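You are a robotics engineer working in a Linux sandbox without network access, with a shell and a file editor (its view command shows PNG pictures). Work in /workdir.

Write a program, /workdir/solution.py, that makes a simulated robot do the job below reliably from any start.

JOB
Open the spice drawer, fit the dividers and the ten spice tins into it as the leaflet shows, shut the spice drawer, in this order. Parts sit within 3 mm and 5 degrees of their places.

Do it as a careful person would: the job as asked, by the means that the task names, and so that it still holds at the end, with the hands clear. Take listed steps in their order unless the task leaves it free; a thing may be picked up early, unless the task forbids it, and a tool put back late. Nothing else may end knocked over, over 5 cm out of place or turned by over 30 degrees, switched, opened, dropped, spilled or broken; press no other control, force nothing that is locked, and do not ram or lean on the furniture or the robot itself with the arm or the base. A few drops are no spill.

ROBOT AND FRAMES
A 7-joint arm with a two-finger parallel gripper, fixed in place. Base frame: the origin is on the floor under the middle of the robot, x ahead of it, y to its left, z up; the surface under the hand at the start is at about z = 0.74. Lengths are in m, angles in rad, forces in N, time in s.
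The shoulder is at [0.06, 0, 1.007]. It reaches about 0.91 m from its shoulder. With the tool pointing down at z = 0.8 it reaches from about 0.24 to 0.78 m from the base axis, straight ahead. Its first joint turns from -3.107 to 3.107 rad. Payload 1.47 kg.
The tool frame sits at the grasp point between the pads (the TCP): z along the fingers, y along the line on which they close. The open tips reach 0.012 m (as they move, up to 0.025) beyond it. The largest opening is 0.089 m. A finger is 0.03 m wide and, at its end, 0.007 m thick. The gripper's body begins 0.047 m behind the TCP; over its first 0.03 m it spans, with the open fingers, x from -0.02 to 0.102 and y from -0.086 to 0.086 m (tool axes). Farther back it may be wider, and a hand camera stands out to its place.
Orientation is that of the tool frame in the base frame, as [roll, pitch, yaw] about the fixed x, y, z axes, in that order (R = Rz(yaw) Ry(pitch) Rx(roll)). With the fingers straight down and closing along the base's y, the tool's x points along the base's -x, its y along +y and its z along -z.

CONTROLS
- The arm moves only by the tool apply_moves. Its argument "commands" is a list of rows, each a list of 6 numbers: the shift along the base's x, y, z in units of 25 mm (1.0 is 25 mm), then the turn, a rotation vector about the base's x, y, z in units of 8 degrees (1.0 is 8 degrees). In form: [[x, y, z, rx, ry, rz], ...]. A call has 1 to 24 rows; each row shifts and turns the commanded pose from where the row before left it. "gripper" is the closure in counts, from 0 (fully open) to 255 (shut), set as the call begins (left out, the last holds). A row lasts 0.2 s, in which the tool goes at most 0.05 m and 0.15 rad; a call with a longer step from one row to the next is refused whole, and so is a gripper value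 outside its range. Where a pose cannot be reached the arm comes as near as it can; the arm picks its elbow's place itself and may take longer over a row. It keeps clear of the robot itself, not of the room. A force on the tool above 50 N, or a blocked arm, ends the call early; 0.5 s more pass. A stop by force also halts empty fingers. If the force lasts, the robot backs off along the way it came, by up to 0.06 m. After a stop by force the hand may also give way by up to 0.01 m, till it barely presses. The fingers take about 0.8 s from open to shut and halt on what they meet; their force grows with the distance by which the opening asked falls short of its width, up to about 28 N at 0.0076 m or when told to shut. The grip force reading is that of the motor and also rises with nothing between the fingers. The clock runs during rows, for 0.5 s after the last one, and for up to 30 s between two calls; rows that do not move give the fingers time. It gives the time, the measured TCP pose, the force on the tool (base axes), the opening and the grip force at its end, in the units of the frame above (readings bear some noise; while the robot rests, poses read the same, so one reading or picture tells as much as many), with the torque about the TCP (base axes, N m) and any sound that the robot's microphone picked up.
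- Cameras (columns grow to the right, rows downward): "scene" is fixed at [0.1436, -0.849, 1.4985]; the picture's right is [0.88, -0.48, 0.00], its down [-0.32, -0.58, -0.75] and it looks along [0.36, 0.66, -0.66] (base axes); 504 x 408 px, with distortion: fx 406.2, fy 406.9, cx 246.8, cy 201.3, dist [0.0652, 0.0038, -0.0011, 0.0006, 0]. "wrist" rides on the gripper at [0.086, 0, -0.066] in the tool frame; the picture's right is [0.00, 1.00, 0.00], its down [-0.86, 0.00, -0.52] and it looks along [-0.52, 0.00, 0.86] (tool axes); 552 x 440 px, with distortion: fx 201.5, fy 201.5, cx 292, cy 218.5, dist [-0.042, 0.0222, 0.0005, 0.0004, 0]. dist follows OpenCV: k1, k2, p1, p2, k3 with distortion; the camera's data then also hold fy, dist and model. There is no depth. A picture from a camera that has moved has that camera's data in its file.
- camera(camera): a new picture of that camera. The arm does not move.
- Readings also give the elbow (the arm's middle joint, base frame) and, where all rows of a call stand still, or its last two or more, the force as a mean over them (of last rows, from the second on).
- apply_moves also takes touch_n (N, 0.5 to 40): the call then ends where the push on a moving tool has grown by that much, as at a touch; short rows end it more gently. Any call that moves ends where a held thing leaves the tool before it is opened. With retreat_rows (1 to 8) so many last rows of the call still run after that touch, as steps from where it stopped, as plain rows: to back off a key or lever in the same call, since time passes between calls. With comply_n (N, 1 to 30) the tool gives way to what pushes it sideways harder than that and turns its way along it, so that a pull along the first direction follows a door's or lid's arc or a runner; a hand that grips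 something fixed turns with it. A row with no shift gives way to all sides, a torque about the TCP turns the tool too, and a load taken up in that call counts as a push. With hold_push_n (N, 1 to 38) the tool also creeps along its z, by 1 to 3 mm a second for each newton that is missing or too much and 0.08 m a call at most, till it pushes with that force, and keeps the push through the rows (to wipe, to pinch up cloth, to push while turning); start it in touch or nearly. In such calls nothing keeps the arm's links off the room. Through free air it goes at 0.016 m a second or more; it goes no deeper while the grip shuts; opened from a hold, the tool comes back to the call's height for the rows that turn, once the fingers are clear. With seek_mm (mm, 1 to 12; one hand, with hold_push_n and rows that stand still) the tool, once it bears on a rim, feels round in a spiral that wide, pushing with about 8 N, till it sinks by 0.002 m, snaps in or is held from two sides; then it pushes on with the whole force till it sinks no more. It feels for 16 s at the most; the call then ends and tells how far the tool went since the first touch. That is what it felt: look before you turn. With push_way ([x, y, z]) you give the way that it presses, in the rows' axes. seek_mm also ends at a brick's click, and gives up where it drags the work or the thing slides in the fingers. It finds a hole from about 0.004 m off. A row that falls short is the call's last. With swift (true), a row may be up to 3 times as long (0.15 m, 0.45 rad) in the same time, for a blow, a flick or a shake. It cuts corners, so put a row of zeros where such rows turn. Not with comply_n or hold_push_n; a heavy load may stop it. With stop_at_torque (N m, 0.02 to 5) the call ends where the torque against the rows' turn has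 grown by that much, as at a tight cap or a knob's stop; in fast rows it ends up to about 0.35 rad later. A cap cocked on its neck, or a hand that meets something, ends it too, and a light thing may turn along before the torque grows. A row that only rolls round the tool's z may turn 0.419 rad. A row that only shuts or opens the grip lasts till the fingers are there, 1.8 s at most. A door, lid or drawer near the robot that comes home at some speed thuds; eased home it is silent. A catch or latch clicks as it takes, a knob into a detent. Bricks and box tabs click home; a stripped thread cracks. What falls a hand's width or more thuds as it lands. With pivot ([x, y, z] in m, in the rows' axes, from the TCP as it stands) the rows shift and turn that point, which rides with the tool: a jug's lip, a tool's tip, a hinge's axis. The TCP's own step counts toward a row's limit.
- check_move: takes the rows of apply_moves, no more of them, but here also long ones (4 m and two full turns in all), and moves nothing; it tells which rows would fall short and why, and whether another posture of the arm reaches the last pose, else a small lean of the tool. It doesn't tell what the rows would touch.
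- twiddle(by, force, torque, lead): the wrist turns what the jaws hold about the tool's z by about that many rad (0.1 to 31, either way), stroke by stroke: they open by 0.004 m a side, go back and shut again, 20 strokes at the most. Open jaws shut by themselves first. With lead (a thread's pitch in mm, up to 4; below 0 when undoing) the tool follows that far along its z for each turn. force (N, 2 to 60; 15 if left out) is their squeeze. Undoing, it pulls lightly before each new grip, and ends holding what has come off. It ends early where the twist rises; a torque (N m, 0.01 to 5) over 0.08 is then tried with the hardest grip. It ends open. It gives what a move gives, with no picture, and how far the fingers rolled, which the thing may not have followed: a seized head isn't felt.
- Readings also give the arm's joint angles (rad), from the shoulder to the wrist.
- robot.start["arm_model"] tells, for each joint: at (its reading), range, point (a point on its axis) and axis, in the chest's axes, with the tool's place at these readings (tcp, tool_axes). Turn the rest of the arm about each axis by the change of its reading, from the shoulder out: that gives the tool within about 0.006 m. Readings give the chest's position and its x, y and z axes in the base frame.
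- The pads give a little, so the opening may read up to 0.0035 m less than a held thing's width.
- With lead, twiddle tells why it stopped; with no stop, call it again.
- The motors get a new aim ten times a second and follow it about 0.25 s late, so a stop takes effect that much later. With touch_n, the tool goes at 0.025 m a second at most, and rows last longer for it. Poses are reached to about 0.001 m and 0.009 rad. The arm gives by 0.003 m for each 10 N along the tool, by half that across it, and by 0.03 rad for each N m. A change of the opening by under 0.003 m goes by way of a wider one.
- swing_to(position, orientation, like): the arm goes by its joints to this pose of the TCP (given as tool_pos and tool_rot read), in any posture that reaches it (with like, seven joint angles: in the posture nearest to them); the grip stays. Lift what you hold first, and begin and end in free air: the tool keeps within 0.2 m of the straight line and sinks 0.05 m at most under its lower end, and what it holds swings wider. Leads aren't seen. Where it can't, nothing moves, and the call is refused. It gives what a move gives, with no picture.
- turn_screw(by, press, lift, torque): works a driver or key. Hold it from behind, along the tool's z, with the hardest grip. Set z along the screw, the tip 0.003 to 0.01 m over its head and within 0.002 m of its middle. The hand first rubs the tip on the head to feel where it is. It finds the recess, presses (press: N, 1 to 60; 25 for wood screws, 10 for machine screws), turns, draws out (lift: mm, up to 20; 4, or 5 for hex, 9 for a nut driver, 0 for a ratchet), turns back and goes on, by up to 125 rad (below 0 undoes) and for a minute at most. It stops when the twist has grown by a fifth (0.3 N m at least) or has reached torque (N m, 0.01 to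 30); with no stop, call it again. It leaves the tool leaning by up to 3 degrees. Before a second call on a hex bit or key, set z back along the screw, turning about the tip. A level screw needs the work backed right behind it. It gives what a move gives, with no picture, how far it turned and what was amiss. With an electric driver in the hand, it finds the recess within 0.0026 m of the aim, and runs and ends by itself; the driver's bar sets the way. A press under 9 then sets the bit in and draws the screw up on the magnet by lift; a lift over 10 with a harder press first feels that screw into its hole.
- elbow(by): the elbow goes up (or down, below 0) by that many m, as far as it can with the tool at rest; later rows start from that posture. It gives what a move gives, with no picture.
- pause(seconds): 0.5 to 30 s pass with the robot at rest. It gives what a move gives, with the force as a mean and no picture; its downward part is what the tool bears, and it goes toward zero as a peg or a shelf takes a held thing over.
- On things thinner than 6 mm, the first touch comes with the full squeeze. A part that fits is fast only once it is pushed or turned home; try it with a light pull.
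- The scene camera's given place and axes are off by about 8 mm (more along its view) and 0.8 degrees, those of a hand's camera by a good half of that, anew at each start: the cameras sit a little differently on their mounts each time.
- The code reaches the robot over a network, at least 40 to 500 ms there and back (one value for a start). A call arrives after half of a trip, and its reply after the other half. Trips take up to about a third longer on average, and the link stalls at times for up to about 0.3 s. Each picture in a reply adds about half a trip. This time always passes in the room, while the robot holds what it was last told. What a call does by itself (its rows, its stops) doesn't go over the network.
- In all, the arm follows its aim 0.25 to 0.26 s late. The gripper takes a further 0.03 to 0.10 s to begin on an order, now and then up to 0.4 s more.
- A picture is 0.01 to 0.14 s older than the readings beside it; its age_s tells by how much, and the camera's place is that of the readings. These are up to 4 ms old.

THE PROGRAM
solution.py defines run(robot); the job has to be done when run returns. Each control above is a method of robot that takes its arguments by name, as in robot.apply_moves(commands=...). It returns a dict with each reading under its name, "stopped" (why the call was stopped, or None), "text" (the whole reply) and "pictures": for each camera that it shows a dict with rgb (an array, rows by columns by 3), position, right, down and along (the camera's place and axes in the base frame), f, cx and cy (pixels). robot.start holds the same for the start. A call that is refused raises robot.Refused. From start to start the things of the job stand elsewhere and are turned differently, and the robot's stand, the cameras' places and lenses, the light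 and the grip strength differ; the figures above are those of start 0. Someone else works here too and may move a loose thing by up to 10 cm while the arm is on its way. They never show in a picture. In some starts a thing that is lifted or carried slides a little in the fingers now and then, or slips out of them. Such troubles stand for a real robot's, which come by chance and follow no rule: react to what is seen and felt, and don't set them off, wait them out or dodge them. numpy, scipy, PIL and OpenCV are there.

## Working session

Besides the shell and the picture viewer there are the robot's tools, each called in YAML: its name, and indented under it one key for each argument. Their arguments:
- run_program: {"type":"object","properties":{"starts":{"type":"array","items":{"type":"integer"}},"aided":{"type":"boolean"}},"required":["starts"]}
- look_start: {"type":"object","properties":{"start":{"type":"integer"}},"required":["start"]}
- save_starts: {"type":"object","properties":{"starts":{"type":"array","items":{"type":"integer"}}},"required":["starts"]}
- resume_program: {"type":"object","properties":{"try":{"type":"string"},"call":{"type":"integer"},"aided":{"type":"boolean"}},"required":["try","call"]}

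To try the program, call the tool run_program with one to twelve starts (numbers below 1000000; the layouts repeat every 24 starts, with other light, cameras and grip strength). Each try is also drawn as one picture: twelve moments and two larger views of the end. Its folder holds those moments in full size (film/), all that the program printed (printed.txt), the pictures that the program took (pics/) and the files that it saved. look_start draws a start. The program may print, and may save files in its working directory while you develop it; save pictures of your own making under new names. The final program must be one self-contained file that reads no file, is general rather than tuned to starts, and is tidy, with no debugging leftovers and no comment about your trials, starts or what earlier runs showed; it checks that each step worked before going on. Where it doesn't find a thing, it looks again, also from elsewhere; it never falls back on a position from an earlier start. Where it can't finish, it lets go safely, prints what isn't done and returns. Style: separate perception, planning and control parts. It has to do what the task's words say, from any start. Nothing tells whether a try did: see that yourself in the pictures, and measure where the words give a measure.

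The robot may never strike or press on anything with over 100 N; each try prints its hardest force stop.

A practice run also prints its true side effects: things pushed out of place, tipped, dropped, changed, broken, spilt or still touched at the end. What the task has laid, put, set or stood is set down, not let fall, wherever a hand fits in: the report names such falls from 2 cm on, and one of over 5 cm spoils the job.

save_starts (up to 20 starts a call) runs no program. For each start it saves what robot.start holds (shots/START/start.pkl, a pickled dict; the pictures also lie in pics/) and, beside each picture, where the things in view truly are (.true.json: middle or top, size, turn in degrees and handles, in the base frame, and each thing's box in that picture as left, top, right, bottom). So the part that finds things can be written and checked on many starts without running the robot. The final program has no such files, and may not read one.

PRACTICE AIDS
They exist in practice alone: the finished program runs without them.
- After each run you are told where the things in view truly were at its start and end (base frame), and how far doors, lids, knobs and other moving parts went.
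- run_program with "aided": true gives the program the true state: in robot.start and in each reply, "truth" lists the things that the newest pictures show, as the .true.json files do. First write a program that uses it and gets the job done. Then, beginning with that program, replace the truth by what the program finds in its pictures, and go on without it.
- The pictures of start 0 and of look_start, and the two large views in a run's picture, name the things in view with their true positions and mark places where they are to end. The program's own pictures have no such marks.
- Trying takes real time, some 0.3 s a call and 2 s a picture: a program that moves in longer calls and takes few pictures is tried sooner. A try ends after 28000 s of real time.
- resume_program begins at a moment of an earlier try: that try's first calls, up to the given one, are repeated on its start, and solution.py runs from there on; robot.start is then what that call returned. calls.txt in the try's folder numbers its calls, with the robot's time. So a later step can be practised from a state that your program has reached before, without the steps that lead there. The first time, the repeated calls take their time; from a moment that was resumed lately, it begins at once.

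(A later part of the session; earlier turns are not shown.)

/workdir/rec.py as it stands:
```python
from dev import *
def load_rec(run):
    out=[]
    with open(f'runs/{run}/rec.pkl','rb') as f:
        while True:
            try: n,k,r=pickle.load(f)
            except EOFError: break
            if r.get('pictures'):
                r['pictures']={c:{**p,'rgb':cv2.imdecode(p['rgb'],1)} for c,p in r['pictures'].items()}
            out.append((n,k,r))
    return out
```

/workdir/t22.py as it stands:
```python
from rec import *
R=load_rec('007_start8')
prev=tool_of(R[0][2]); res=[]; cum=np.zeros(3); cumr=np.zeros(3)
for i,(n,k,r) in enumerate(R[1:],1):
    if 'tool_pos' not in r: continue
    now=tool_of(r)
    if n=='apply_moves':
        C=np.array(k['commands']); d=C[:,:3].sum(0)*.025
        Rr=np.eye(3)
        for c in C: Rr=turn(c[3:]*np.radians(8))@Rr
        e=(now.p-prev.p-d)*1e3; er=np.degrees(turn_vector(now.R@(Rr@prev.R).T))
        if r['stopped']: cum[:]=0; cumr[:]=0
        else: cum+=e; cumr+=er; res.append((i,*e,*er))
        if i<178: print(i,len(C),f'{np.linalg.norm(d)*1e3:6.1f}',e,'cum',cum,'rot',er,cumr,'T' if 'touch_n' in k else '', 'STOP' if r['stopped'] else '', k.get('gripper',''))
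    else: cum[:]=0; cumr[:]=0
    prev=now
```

View /workdir/m1.png

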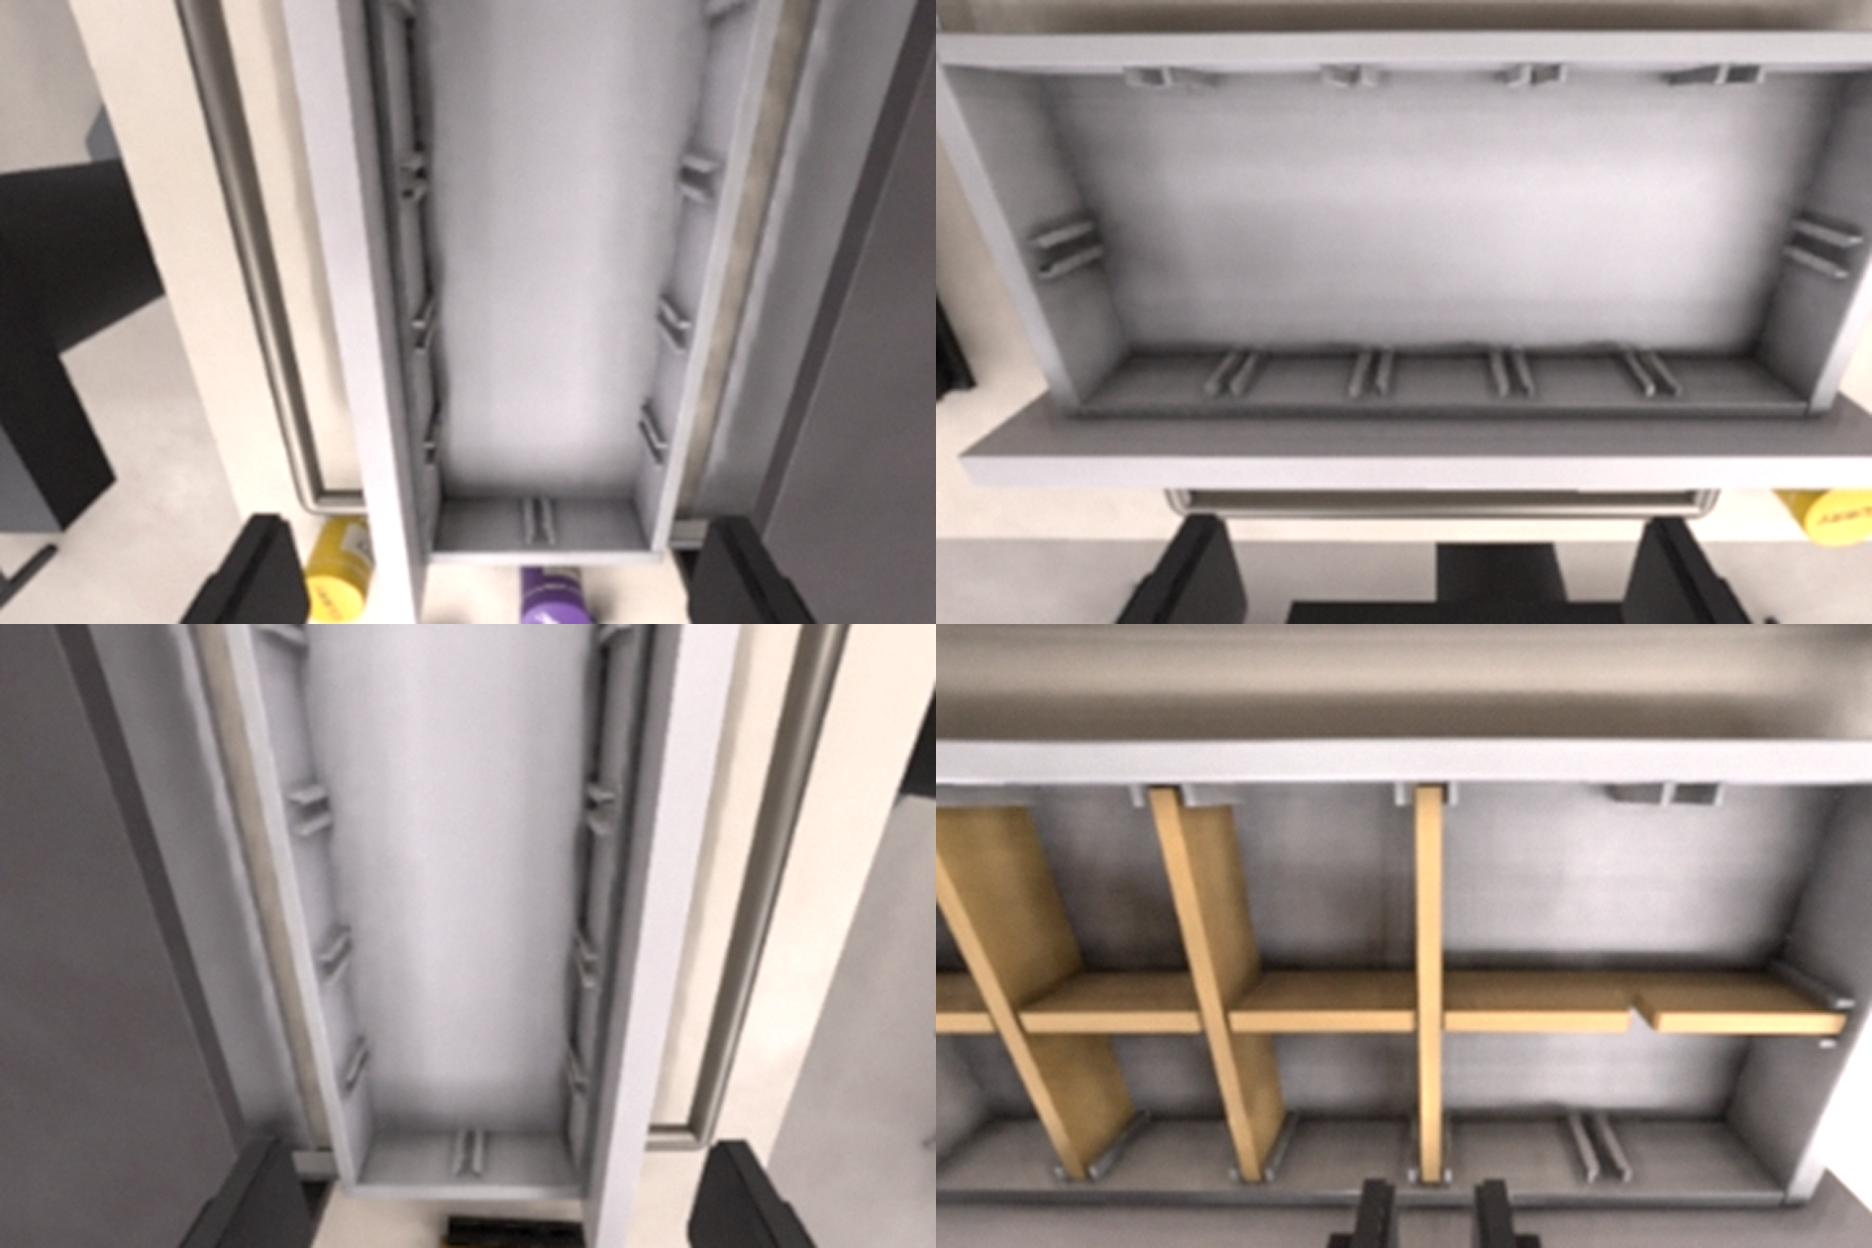

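```bash
cd /workdir && sed -i "s/R=load_rec('007_start8')/import sys; R=load_rec(sys.argv[1])/; s/if i<178:/if i<int(sys.argv[2]):/" t22.py && python t22.py 009_start46 104 | sed 's/  */ /g' | cut -c1-130
```

```text
1 1 0.0 [ 0.1 -0.1 0. ] cum [ 0.1 -0.1 0. ] rot [-0. 0. -0.] [-0. 0. -0.] 
3 18 255.0 [-1. -2. -0.9] cum [-1. -2. -0.9] rot [-0.11 0.02 -0. ] [-0.11 0.02 -0. ] 0
5 14 143.7 [1.34 2.63 0.93] cum [0.34 0.63 0.04] rot [-0.02 -0.01 0.01] [-0.14 0.01 0.01] 0
7 16 142.3 [ 0.5 -2.31 -0.81] cum [ 0.84 -1.67 -0.78] rot [-0.22 0.27 0.01] [-0.35 0.28 0.02] 0
9 5 129.7 [ 0.36 -0.67 1.73] cum [ 1.2 -2.35 0.95] rot [-0.01 0.01 0.1 ] [-0.36 0.29 0.12] 0
11 14 354.5 [-1.52 -0.31 -0.75] cum [-0.32 -2.66 0.2 ] rot [ 0.24 -0.1 -0. ] [-0.13 0.18 0.12] 0
13 9 321.1 [ 2.37 -1.69 -0.3 ] cum [ 2.05 -4.35 -0.1 ] rot [-0.17 0.27 0.05] [-0.3 0.45 0.17] 0
15 9 120.9 [-4.62 3.01 1.42] cum [-2.57 -1.33 1.32] rot [-0.22 0.06 -0.26] [-0.52 0.52 -0.1 ] 0
17 16 354.1 [ 0.54 -1.69 -0.79] cum [-2.03 -3.03 0.53] rot [0.05 0.39 0.02] [-0.46 0.9 -0.08] 72
19 1 29.8 [ 0.43 0.14 -0.03] cum [-1.6 -2.89 0.49] rot [-0.03 -0.07 -0.02] [-0.49 0.84 -0.1 ] 72
20 1 29.9 [ 1.64 0.4 -0.61] cum [ 0.04 -2.49 -0.12] rot [-0.01 0.02 -0.01] [-0.5 0.86 -0.11] T 
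21 1 1.1 [-0.22 0.67 -0.16] cum [-0.18 -1.82 -0.28] rot [-0.03 -0.09 -0.01] [-0.52 0.76 -0.12] 
22 1 0.0 [0. 0. 0.2] cum [-0.18 -1.82 -0.08] rot [ 0.07 -0.01 -0. ] [-0.45 0.75 -0.12] 255
23 7 81.3 [ 0.23 -1.29 -0.18] cum [ 0.05 -3.11 -0.26] rot [ 0.14 -0.3 0.26] [-0.31 0.45 0.14] 
24 1 19.9 [ 0.45 -0.55 0.96] cum [ 0.5 -3.66 0.7 ] rot [ 0.02 -0.04 0.03] [-0.29 0.41 0.16] T 
25 5 9.2 [-1.1 0.6 3.61] cum [0. 0. 0.] rot [0. 0. 0.] [0. 0. 0.] T STOP 
26 1 0.0 [0.1 0.1 0. ] cum [0.1 0.1 0. ] rot [-0.25 0.47 -0.06] [-0.25 0.47 -0.06] 100
27 2 60.0 [-0.4 -0.2 -1.3] cum [-0.3 -0.1 -1.3] rot [-0.02 -0.36 -0. ] [-0.28 0.11 -0.06] 
28 11 224.8 [ 1.28 -0.65 -0.38] cum [ 0.98 -0.75 -1.68] rot [-0.09 0.28 -0.12] [-0.36 0.4 -0.18] 0
30 9 321.1 [0.15 0.76 1.04] cum [ 1.13 0.01 -0.64] rot [-0.02 -0.17 0.02] [-0.38 0.23 -0.15] 0
32 9 121.5 [-1.33 -0.66 0.93] cum [-0.2 -0.64 0.29] rot [0. 0.35 0.01] [-0.38 0.58 -0.14] 0
34 24 337.5 [-0.28 2.47 -0.9 ] cum [-0.48 1.82 -0.61] rot [0.28 0.39 0.05] [-0.11 0.97 -0.09] 152
35 6 108.8 [ 4.02 -1.21 -0.59] cum [ 3.54 0.61 -1.2 ] rot [-0.08 -0.14 -0.06] [-0.18 0.83 -0.15] 152
36 2 59.6 [-0.62 -1.08 -1.38] cum [ 2.92 -0.46 -2.58] rot [ 0.01 -0. -0.12] [-0.17 0.83 -0.27] 152
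37 1 29.4 [-3.05 0.41 0.11] cum [-0.13 -0.05 -2.47] rot [0.01 0.11 0.15] [-0.16 0.94 -0.12] T 
38 1 1.7 [0.05 0.75 0.37] cum [-0.07 0.7 -2.1 ] rot [-0.05 0.01 -0.06] [-0.21 0.94 -0.17] 
39 1 0.0 [0.8 0. 0.8] cum [ 0.73 0.7 -1.3 ] rot [ 0.06 -0.17 0.06] [-0.15 0.77 -0.12] 255
40 5 167.0 [58.7 -0.19 -0.2 ] cum [0. 0. 0.] rot [-0.23 -0.34 0. ] [0. 0. 0.] T STOP 
41 24 23.9 [16.79 -0.04 0.3 ] cum [0. 0. 0.] rot [-0.17 0.11 -0. ] [0. 0. 0.] T STOP 
42 1 0.0 [0.1 0.4 0.2] cum [0.1 0.4 0.2] rot [ 0.46 0.23 -0. ] [ 0.46 0.23 -0. ] 152
43 2 90.0 [-2.8 -2. 1.9] cum [-2.7 -1.6 2.1] rot [-0. -0. -0.] [ 0.46 0.23 -0. ] 
44 1 3.6 [ 1. 0.74 -0.31] cum [-1.7 -0.86 1.79] rot [-0.03 -0.07 -0. ] [ 0.43 0.16 -0. ] 152
45 2 60.0 [-0.52 2.28 -1.77] cum [-2.22 1.42 0.02] rot [-0.04 -0.07 -0.06] [ 0.39 0.09 -0.06] 152
46 1 2.0 [ 0.65 -0.39 -0.11] cum [-1.58 1.03 -0.09] rot [0.13 0.04 0.05] [ 0.51 0.14 -0.01] 
47 1 29.8 [ 3.04 0.34 -0.16] cum [ 1.46 1.37 -0.25] rot [-0.09 -0.01 -0. ] [ 0.42 0.12 -0.01] T 
48 1 2.7 [ 0.18 -0.2 0.78] cum [1.64 1.17 0.53] rot [ 0.12 -0.01 -0. ] [ 0.55 0.12 -0.01] 
49 1 0.0 [-0.7 0. -0.6] cum [ 0.94 1.17 -0.07] rot [0. 0.06 0.11] [0.55 0.18 0.1 ] 255
50 2 51.6 [-1.11 0.01 0.2 ] cum [-0.17 1.18 0.13] rot [-0.34 -0.29 -0.11] [ 0.2 -0.11 -0.01] T 
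51 13 12.0 [ 5.4 -0.12 -0.1 ] cum [0. 0. 0.] rot [0.11 0.11 0.11] [0. 0. 0.] T STOP 
52 1 0.0 [ 0.3 0.1 -0.7] cum [ 0.3 0.1 -0.7] rot [0. 0. 0.] [0. 0. 0.] 152
53 2 90.0 [ 0. -0.2 -4.4] cum [ 0.3 -0.1 -5.1] rot [ 0. 0.17 -0.11] [ 0. 0.17 -0.11] 
54 9 122.1 [-2.22 -1.1 5.9 ] cum [-1.92 -1.2 0.8 ] rot [0.26 0.09 0.11] [0.26 0.26 0. ] 0
56 14 39.2 [ 0.22 2.77 -1.7 ] cum [-1.7 1.57 -0.9 ] rot [-0.17 0.2 -0.11] [ 0.09 0.46 -0.11] 0
58 16 36.2 [ 0.99 -1.56 0.79] cum [-0.71 0. -0.11] rot [-0.17 -0.18 0.1 ] [-0.08 0.28 -0.01] 0
60 14 427.1 [ 0.99 -1.6 -0.72] cum [ 0.28 -1.6 -0.83] rot [0.03 0.32 0.06] [-0.05 0.61 0.05] 175
62 1 1.8 [-0.18 0.79 0.48] cum [ 0.1 -0.81 -0.35] rot [ 0.12 -0.1 -0.14] [ 0.07 0.51 -0.09] 175
64 1 30.0 [-1.04 -2.41 -1.57] cum [-0.94 -3.22 -1.92] rot [-0.09 0.13 0.01] [-0.02 0.63 -0.08] 175
65 1 1.7 [1. 1.84 0.9 ] cum [ 0.07 -1.38 -1.01] rot [ 0.12 -0.11 -0. ] [ 0.1 0.53 -0.09] 
66 1 30.1 [-2.62 0.78 1.28] cum [-2.55 -0.59 0.26] rot [ 0.02 0. -0. ] [ 0.12 0.53 -0.09] T 
67 1 1.7 [ 1.34 0.2 -0.62] cum [-1.21 -0.39 -0.36] rot [ 0.02 0. -0. ] [ 0.14 0.54 -0.09] 
68 1 0.0 [-0.1 -0.1 0. ] cum [-1.31 -0.49 -0.36] rot [-0.11 0.01 0. ] [ 0.03 0.54 -0.09] 255
69 3 25.0 [0.7 0.6 0.7] cum [-0.61 0.11 0.34] rot [ 0.11 -0.01 -0. ] [ 0.14 0.54 -0.09] 
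70 19 454.6 [-0.05 -1.89 -0.78] cum [-0.65 -1.78 -0.44] rot [0.12 0.17 0.13] [0.27 0.7 0.04] 
72 1 34.3 [0.92 0.82 0.15] cum [ 0.26 -0.96 -0.28] rot [ 0.03 0.01 -0.31] [ 0.3 0.72 -0.28] T 
73 10 8.0 [-1.12 0.7 4.38] cum [0. 0. 0.] rot [ 0.14 -0.11 -0.03] [0. 0. 0.] T STOP 
74 1 1.0 [-1. -0.2 -0.5] cum [-1. -0.2 -0.5] rot [0. 0.11 0.11] [0. 0.11 0.11] 
75 1 4.8 [0.5 0.3 0.68] cum [-0.5 0.1 0.18] rot [-0. -0.11 -0.11] [-0. -0. 0.] 
76 1 0.7 [ 0.92 -0.59 -0.25] cum [ 0.42 -0.49 -0.07] rot [ 0. 0.09 -0.01] [ 0. 0.09 -0.01] T 
77 11 8.0 [-0.03 0.69 5.5 ] cum [0. 0. 0.] rot [ 0.19 -0.11 -0.02] [0. 0. 0.] T STOP 
78 1 1.0 [0.2 0. 1. ] cum [0.2 0. 1. ] rot [-0.06 0.3 -0.06] [-0.06 0.3 -0.06] 
79 1 3.2 [-0.6 -0.1 -1.92] cum [-0.4 -0.1 -0.92] rot [-0.63 0.12 0.11] [-0.69 0.41 0.05] 
80 1 1.2 [0.81 0.38 0.62] cum [ 0.41 0.28 -0.3 ] rot [-0. -0.02 -0.18] [-0.69 0.4 -0.13] T 
81 10 8.0 [-0.87 -1.29 2.05] cum [0. 0. 0.] rot [-0.07 -0.37 0.07] [0. 0. 0.] T STOP 
82 1 1.0 [0.5 0.1 0.5] cum [0.5 0.1 0.5] rot [-0.06 0.23 -0.12] [-0.06 0.23 -0.12] 
83 1 7.2 [-1.8 0.1 -0.49] cum [-1.3 0.2 0.01] rot [ 0.57 -0. 0.11] [ 0.52 0.23 -0. ] 
84 1 1.3 [ 1.73 0.11 -0.09] cum [ 0.43 0.31 -0.07] rot [-0.15 -0.04 -0.03] [ 0.37 0.19 -0.03] T 
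85 10 8.0 [-0.6 -0.23 5.49] cum [0. 0. 0.] rot [ 0.12 -0.23 -0. ] [0. 0. 0.] T STOP 
86 1 1.0 [0.8 0.2 0.4] cum [0.8 0.2 0.4] rot [-0.23 0.41 -0.12] [-0.23 0.41 -0.12] 
87 1 3.5 [ 0.2 0. -0.5] cum [ 1. 0.2 -0.1] rot [-0. -0. 0.11] [-0.23 0.41 -0. ] 
88 1 0.9 [ 0.91 -0.1 0.87] cum [1.91 0.1 0.77] rot [ 0.01 0.02 -0.16] [-0.22 0.44 -0.17] T 
89 11 8.3 [-0.75 0.13 -2.04] cum [ 1.16 0.23 -1.27] rot [-0.01 0.03 0.08] [-0.22 0.46 -0.08] T 
90 16 47.0 [0.69 0.2 7. ] cum [0. 0. 0.] rot [ 0.51 -0.1 -0.01] [0. 0. 0.] T STOP 
91 2 5.9 [0.16 0.03 5.93] cum [0. 0. 0.] rot [ 0.06 -0.15 -0.02] [0. 0. 0.] T STOP 
92 1 0.0 [-0.5 -0.2 -0.2] cum [-0.5 -0.2 -0.2] rot [-0.52 0.17 0.11] [-0.52 0.17 0.11] 203
93 2 70.0 [0.9 1.5 1.6] cum [0.4 1.3 1.4] rot [ 0.06 -0.06 0. ] [-0.46 0.11 0.11] 
95 13 410.3 [ 1.04 -1.61 0.86] cum [ 1.44 -0.31 2.26] rot [-0.06 -0.04 0.24] [-0.52 0.07 0.36] 175
97 1 30.8 [-1.15 0.16 -1.31] cum [ 0.29 -0.15 0.95] rot [-0.01 0.03 -0.02] [-0.53 0.1 0.34] 175
98 1 29.9 [1.06 0.57 2.04] cum [1.35 0.41 2.99] rot [-0.02 -0.13 0.03] [-0.55 -0.03 0.37] T 
99 1 0.0 [-1.6 0.1 -0.3] cum [-0.25 0.51 2.69] rot [0. 0. 0.11] [-0.55 -0.03 0.48] 255
100 3 25.0 [ 0.3 -0.9 -1.5] cum [ 0.05 -0.39 1.19] rot [-0. -0. -0.] [-0.55 -0.03 0.48] 
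101 15 320.1 [-0.56 0.91 1.18] cum [-0.51 0.53 2.37] rot [ 0.25 0.16 -0.46] [-0.31 0.13 0.03] 
103 1 34.7 [-1.3 0.83 -1.73] cum [-1.81 1.36 0.64] rot [ 0.03 0. -0.03] [-0.28 0.13 -0. ] T 
```

```bash
cd /workdir && ls -la . src exp runs && wc -l src/* && cat build.sh && cat src/a_base.py
```

```text
.:
total 2736
drwxr-xr-x  8 agent agent    4096 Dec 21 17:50 .
drwxr-xr-x 22 root  root     4096 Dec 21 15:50 ..
-rwxr-xr-x  1 agent agent     521 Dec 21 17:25 build.sh
-rw-r--r--  1 agent agent    1641 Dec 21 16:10 calib_sift.py
-rw-r--r--  1 agent agent     944 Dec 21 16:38 dev.py
-rw-r--r--  1 agent agent    3956 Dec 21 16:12 dimfit.py
drwxr-xr-x  2 agent agent    4096 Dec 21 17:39 exp
-rw-r--r--  1 agent agent    2499 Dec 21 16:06 explib.py
-rw-r--r--  1 agent agent     581 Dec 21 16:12 fit22.pkl
-rw-r--r--  1 agent agent    1316 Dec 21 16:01 geo.py
-rw-r--r--  1 agent agent       0 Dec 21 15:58 head.py
-rw-r--r--  1 agent agent   79713 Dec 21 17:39 lib.py
-rw-r--r--  1 agent agent 2474585 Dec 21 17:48 m1.png
-rw-r--r--  1 agent agent     411 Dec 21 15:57 mont.py
-rw-r--r--  1 agent agent       5 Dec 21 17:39 none.txt
-rw-r--r--  1 agent agent    1395 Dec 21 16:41 ov.py
drwxr-xr-x  2 agent agent    4096 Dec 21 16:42 pics
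-rw-r--r--  1 agent agent     374 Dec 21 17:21 rec.py
-rw-r--r--  1 agent agent     897 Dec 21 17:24 replay007.py
drwxr-xr-x  9 agent agent    4096 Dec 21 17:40 runs
drwxr-xr-x 36 agent agent    4096 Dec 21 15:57 shots
-rw-r--r--  1 agent agent     631 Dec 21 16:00 show.py
-rw-r--r--  1 agent agent   87727 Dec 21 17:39 solution.py
drwxr-xr-x  2 agent agent    4096 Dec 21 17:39 src
drwxr-xr-x  3 agent agent    4096 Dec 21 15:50 start0
-rw-r--r--  1 agent agent     452 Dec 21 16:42 t1.py
-rw-r--r--  1 agent agent    1656 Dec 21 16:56 t10.py
-rw-r--r--  1 agent agent    1978 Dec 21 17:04 t11.py
-rw-r--r--  1 agent agent     689 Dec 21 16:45 t2.py
-rw-r--r--  1 agent agent     645 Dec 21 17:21 t20.py
-rw-r--r--  1 agent agent     327 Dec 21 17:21 t21.py
-rw-r--r--  1 agent agent     778 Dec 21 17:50 t22.py
-rw-r--r--  1 agent agent     474 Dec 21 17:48 t23.py
-rw-r--r--  1 agent agent    1091 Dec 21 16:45 t3.py
-rw-r--r--  1 agent agent    1147 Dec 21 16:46 t4.py
-rw-r--r--  1 agent agent     621 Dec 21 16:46 t5.py
-rw-r--r--  1 agent agent     902 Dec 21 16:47 t6.py
-rw-r--r--  1 agent agent     902 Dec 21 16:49 t7.py
-rw-r--r--  1 agent agent     485 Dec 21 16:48 t8.py
-rw-r--r--  1 agent agent     908 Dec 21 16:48 t9.py
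-rw-r--r--  1 agent agent     409 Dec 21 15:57 truth.py

exp:
total 16
drwxr-xr-x 2 agent agent 4096 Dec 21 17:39 .
drwxr-xr-x 8 agent agent 4096 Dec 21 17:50 ..
-rw-r--r-- 1 agent agent 1347 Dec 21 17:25 e1.py
-rw-r--r-- 1 agent agent 1454 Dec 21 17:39 e2.py

runs:
total 36
drwxr-xr-x 9 agent agent 4096 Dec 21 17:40 .
drwxr-xr-x 8 agent agent 4096 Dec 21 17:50 ..
drwxr-xr-x 4 agent agent 4096 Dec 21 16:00 003_start0
drwxr-xr-x 4 agent agent 4096 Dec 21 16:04 004_start22
drwxr-xr-x 4 agent agent 4096 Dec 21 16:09 005_start22
drwxr-xr-x 4 agent agent 4096 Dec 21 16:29 006_start22
drwxr-xr-x 4 agent agent 4096 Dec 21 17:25 007_start8
drwxr-xr-x 4 agent agent 4096 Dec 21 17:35 008_start8
drwxr-xr-x 4 agent agent 4096 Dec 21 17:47 009_start46

src:
total 100
drwxr-xr-x 2 agent agent  4096 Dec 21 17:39 .
drwxr-xr-x 8 agent agent  4096 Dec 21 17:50 ..
-rw-r--r-- 1 agent agent 10950 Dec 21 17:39 a_base.py
-rw-r--r-- 1 agent agent 28468 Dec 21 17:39 b_see.py
-rw-r--r-- 1 agent agent 14736 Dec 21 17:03 c_plan.py
-rw-r--r-- 1 agent agent  5102 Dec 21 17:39 d_control.py
-rw-r--r-- 1 agent agent 20457 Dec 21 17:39 e_job.py
-rw-r--r-- 1 agent agent  6546 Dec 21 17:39 z_dev.py
  266 src/a_base.py
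  534 src/b_see.py
  291 src/c_plan.py
  116 src/d_control.py
  443 src/e_job.py
  115 src/z_dev.py
 1765 total
#!/bin/bash
# ./build.sh            dev build;  ./build.sh final   clean build;  ./build.sh STATEFILE EXPFILE   resume build
cd /workdir
cat src/a_base.py src/b_see.py src/c_plan.py src/d_control.py src/e_job.py > lib.py
if [ "$1" = final ]; then cp lib.py solution.py
elif [ -n "$1" ]; then (cat lib.py src/z_dev.py $2; echo -n "STATE = "; cat $1; echo) > solution.py
else (cat lib.py src/z_dev.py; echo "STATE = None") > solution.py; fi
python -c "import lib, solution" && (python -m pyflakes lib.py 2>/dev/null; true)
"""Open the spice drawer, fit its dividers and ten tins as the leaflet shows, and shut it.

The file has five parts: measures of the parts, geometry, perception, planning and control, and
then the job that ties them together. Lengths are in m, angles in rad and forces in N.
"""
from copy import copy
from dataclasses import dataclass, field, replace
from functools import lru_cache, partial
from itertools import product

import cv2
import numpy as np
from scipy import ndimage
from scipy.optimize import linear_sum_assignment
from scipy.spatial.transform import Rotation

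# ======================================================================================
# Measures of the parts
# ======================================================================================
# The cabinet's frame has its origin under the middle of the shut drawer's handle, x into the
# cabinet, y to the left and z as in the base frame.

TABLE_Z = 0.74
TABLE_X, TABLE_Y = (-0.265, 0.43), (-0.635, 0.63)
CABINET_X, CABINET_HALF, CABINET_TOP, BOARD = (0.040, 0.252), 0.2053, 0.854, 0.014
HANDLE_Z, HANDLE_HALF, HANDLE_RADIUS = 0.798, 0.129, 0.007
PANEL_X, PANEL_HALF, PANEL_Z = (0.0424, 0.0579), 0.1897, (0.747, 0.838)
TRAY_X, TRAY_HALF, TRAY_FLOOR, TRAY_TOP = (0.063, 0.186), 0.1575, 0.762, 0.8085
BACK_WALL, SIDE_WALL = 0.008, 0.0095
TRAY_MIDDLE = sum(TRAY_X) / 2
TRAVEL = 0.175
GUIDE_PITCH = 0.0642
LEAFLET_FOOT, LEAFLET_Y, LEAFLET_LEAN, LEAFLET_HEIGHT = 0.165, (0.22, 0.65), 0.546, 0.31
PLAN_PITCH = 0.0234

LONG, SHORT, THICK, HIGH, NOTCH = 0.313, 0.121, 0.006, 0.040, 0.009
RACK_HALF, RACK_FLOOR, RACK_TOP, RACK_PITCH, RIB_PAIR = (0.055, 0.103), 0.748, 0.760, 0.042, 0.018
TIN_RADIUS, BODY_RADIUS, TIN_HEIGHT, LID_HEIGHT = 0.023, 0.0221, 0.060, 0.014

# Lid colours, as red, green and blue relative to the table's.
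TIN_COLOURS = {
    "paprika": (0.85, 0.27, 0.27), "basil": (0.39, 0.65, 0.43), "salt": (1.11, 1.17, 1.25),
    "sumac": (0.51, 0.36, 0.80), "curry": (1.08, 0.96, 0.28), "poppy seed": (0.29, 0.47, 0.91),
    "turmeric": (1.08, 0.59, 0.30), "pepper": (0.28, 0.29, 0.33), "mint": (0.34, 0.73, 0.82),
    "cinnamon": (0.55, 0.40, 0.32),
}

SHOULDER = np.array([0.06, 0.0, 1.007])
UPPER_ARM, FOREARM, WRIST_OFFSET, WRIST_TO_TCP = 0.2977, 0.3512, 0.076, 0.2467
FULL_OPENING = 0.089
BODY_RIM = (0.042, 0.0, -0.047)     # where the gripper's body cuts off the wrist camera's sight

# ======================================================================================
# Geometry
# ======================================================================================

X, Y, Z = np.eye(3)


def wrap(angle):
    return (angle + np.pi) % (2 * np.pi) - np.pi


def turn(vector):
    """The rotation matrix of a rotation vector."""
    return cv2.Rodrigues(np.asarray(vector, float))[0]


def turn_vector(matrix):
    return Rotation.from_matrix(matrix).as_rotvec()


def unit(v):
    return v / (np.linalg.norm(v, axis=-1, keepdims=True) + 1e-12)


def heading(angle):
    return np.array([np.cos(angle), np.sin(angle), 0.0])


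def bearing(point):
    """The direction in which the shoulder sees a point."""
    return np.arctan2(point[1] - SHOULDER[1], point[0] - SHOULDER[0])


@dataclass(frozen=True, eq=False)
class Pose:
    """A place p and axes R (as columns)."""
    p: np.ndarray
    R: np.ndarray

    @staticmethod
    def upright(x, y, z=0.0, yaw=0.0):
        return Pose(np.array([x, y, z], float), turn(yaw * Z))

    @property
    def yaw(self):
        return np.arctan2(self.R[1, 0], self.R[0, 0])

    def __matmul__(self, other):
        return Pose(self.p + self.R @ other.p, self.R @ other.R)

    def inverse(self):
        return Pose(-self.R.T @ self.p, self.R.T)

    def world(self, local):
        return np.asarray(local, float) @ self.R.T + self.p

    def local(self, world):
        return (np.asarray(world, float) - self.p) @ self.R

    def shifted(self, by):
        return Pose(self.p + by, self.R)

    def at_height(self, z):
        return self.shifted((z - self.p[2]) * Z)

    def nudged(self, step):
        """Shifted by step[:3] and turned by step[3:], both in its own axes."""
        return self @ Pose(np.asarray(step[:3], float), turn(step[3:]))


def hand_pose(point, yaw, lean=0.0, way=None):
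    """The tool at a point, its camera facing along yaw, its fingers leant towards way."""
    way = bearing(point) if way is None else way
    down = turn(yaw * Z) @ np.diag([-1.0, 1.0, -1.0])
    return Pose(np.asarray(point, float), turn(lean * heading(way - np.pi / 2)) @ down)


class Box:
    def __init__(self, pose, half):
        self.pose, self.half = pose, np.asarray(half, float)

    @staticmethod
    def between(frame, low, high):
        low, high = np.minimum(low, high), np.maximum(low, high)
        return Box(Pose(frame.world((low + high) / 2), frame.R), (high - low) / 2)

    def excess(self, points):
        return np.abs(self.pose.local(points)) - self.half

    def distance(self, points):
        """Signed distance of points from the surface."""
        over = self.excess(points)
        return np.linalg.norm(np.maximum(over, 0), axis=-1) + np.minimum(over.max(-1), 0)

    def crossing(self, start, ways, half):
        """The part of each ray start + t * way that runs inside, as first and last t."""
        a, b = (-half - start) / (ways + 1e-12), (half - start) / (ways + 1e-12)
        return np.minimum(a, b).max(-1), np.maximum(a, b).min(-1)

    def hides(self, eye, points, skin=0.0005):
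        start = self.pose.local(eye)
        first, last = self.crossing(start, self.pose.local(points) - start, self.half - skin)
        return (first < last) & (first < 1) & (last > 0)

    def corners(self):
        return self.pose.world(self.half * np.array(list(product((-1, 1), repeat=3))))

    def surface(self, step=0.01):
        ticks = [np.linspace(-h, h, int(2 * h / step) + 2) for h in self.half]
        grid = np.array(list(product(*ticks)))
        return self.pose.world(grid[(np.abs(grid) >= self.half - 1e-9).any(1)])


class Cylinder(Box):
    """Round about its pose's z; half is (radius, radius, half height)."""

    def excess(self, points):
        q = self.pose.local(points)
        return np.stack([np.hypot(q[..., 0], q[..., 1]), np.abs(q[..., 2])], -1) - self.half[1:]

    def crossing(self, start, ways, half):
        first, last = super().crossing(start, ways, half)
        a, b = (ways[:, :2] ** 2).sum(1) + 1e-12, ways[:, :2] @ start[:2]
        root = np.sqrt(np.maximum(b * b - a * (start[:2] @ start[:2] - half[0] ** 2), 0))
        return np.maximum(first, (-b - root) / a), np.minimum(last, (-b + root) / a)

    def surface(self, step=0.01):
        return self.pose.world([self.half * (np.cos(a), np.sin(a), z)
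                                for a in np.arange(16) * np.pi / 8 for z in (-1, -0.33, 0.33, 1)])


def tin_solid(pose):
    return Cylinder(pose, (TIN_RADIUS, TIN_RADIUS, TIN_HEIGHT / 2))


def divider_solid(pose, length):
    return Box(pose, (length / 2, THICK / 2, HIGH / 2))


def tip_reach(opening):
    """How far the fingertips stand out beyond the TCP; they swing on a parallelogram."""
    return np.sqrt(0.055 ** 2 - (opening / 2 - 0.009) ** 2) - 0.030


def finger_solids(tool, opening):
    """Boxes that enclose the pads, the fingers' backs, their joints and their links."""
    gap, tip = opening / 2, tip_reach(opening)
    spans = [((-0.015, gap, tip - 0.014), (0.015, gap + 0.007, tip)),
             ((-0.015, gap, tip - 0.056), (0.015, gap + 0.014, tip - 0.014)),
             ((-0.018, gap + 0.005, tip - 0.056), (0.018, gap + 0.023, tip - 0.038)),
             ((-0.018, gap * 0.6 + 0.005, -0.060), (0.018, gap + 0.033, tip - 0.050)),
             ((-0.018, gap * 0.6 + 0.005, -0.075), (0.018, gap * 0.6 + 0.060, tip - 0.060))]
    return [Box.between(tool, np.multiply(low, (1, s, 1)), np.multiply(high, (1, s, 1))) for low, high in spans for s in (-1, 1)]


def hand_solids(tool, opening):
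    """The fingers, the gripper's body and its camera."""
    spans = [((-0.022, -0.062, -0.080), (0.022, 0.062, -0.047)),
             ((-0.040, -0.060, -0.150), (0.040, 0.060, -0.077)),
             ((0.020, -0.030, -0.095), (0.103, 0.030, -0.047))]
    return finger_solids(tool, opening) + [Box.between(tool, np.array(low), np.array(high)) for low, high in spans]


def drawer_frame(cabinet, slide):
    return cabinet.shifted(-slide * cabinet.R[:, 0])


def furniture_solids(cabinet, slide):
    """The cabinet, and the drawer's handle, front panel, floor and walls."""
    drawer, outer = drawer_frame(cabinet, slide), TRAY_HALF + SIDE_WALL
    back, r = TRAY_X[1] + BACK_WALL, HANDLE_RADIUS
    spans = [((-r, -HANDLE_HALF - r, HANDLE_Z - r), (r, HANDLE_HALF + r, HANDLE_Z + r)),
             ((PANEL_X[0], -PANEL_HALF, PANEL_Z[0]), (PANEL_X[1], PANEL_HALF, PANEL_Z[1])),
             ((PANEL_X[1], -outer, PANEL_Z[0]), (back, outer, TRAY_FLOOR)),
             ((PANEL_X[1], -outer, TRAY_FLOOR), (TRAY_X[0], outer, TRAY_TOP)),
             ((TRAY_X[1], -outer, TRAY_FLOOR), (back, outer, TRAY_TOP))]
    for s in (-1, 1):
        spans += [((PANEL_X[1], s * TRAY_HALF, TRAY_FLOOR), (back, s * outer, TRAY_TOP)),
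                  ((0, s * HANDLE_HALF - r, HANDLE_Z - r), (PANEL_X[0], s * HANDLE_HALF + r, HANDLE_Z + r))]
    case = Box.between(cabinet, np.array([CABINET_X[0], -CABINET_HALF, TABLE_Z]),
                       np.array([CABINET_X[1], CABINET_HALF, CABINET_TOP]))
    return [case] + [Box.between(drawer, np.array(low), np.array(high)) for low, high in spans]


def leaflet_frame(cabinet):
    """x runs to the reader's right and y down the sheet, from the middle of its foot."""
    down = -np.array([np.sin(LEAFLET_LEAN), 0, np.cos(LEAFLET_LEAN)])
    return cabinet @ Pose(np.array([LEAFLET_FOOT, np.mean(LEAFLET_Y), TABLE_Z]),
                          np.column_stack([-Y, down, np.cross(-Y, down)]))


def divider_places(drawer):
    """Where the long divider and the four short ones belong, with their lengths."""
    z = TRAY_FLOOR + HIGH / 2
    places = [(drawer @ Pose.upright(TRAY_MIDDLE, 0, z, np.pi / 2), LONG)]
    return places + [(drawer @ Pose.upright(TRAY_MIDDLE, (1.5 - k) * GUIDE_PITCH, z, np.pi), SHORT) for k in range(4)]


def cell_place(drawer, cell):
    """The middle of a tin in its cell; cells count from the left, the back row first."""
    row, column = divmod(cell, 5)
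    from_middle = (TRAY_X[1] - TRAY_MIDDLE + THICK / 2) / 2
    return drawer @ Pose.upright(TRAY_MIDDLE + from_middle * (1 - 2 * row), (2 - column) * GUIDE_PITCH,
                                 TRAY_FLOOR + TIN_HEIGHT / 2, np.pi)


def rack_slot(rack, index):
    """The middle of a divider in one of the rack's five slots; the rack's x runs along them."""
    return rack @ Pose.upright(0, (index - 2) * RACK_PITCH, RACK_FLOOR + HIGH / 2)


def rack_solid(rack):
    return Box.between(rack, np.array([-RACK_HALF[0], -RACK_HALF[1], TABLE_Z]), np.array([*RACK_HALF, RACK_TOP]))
```

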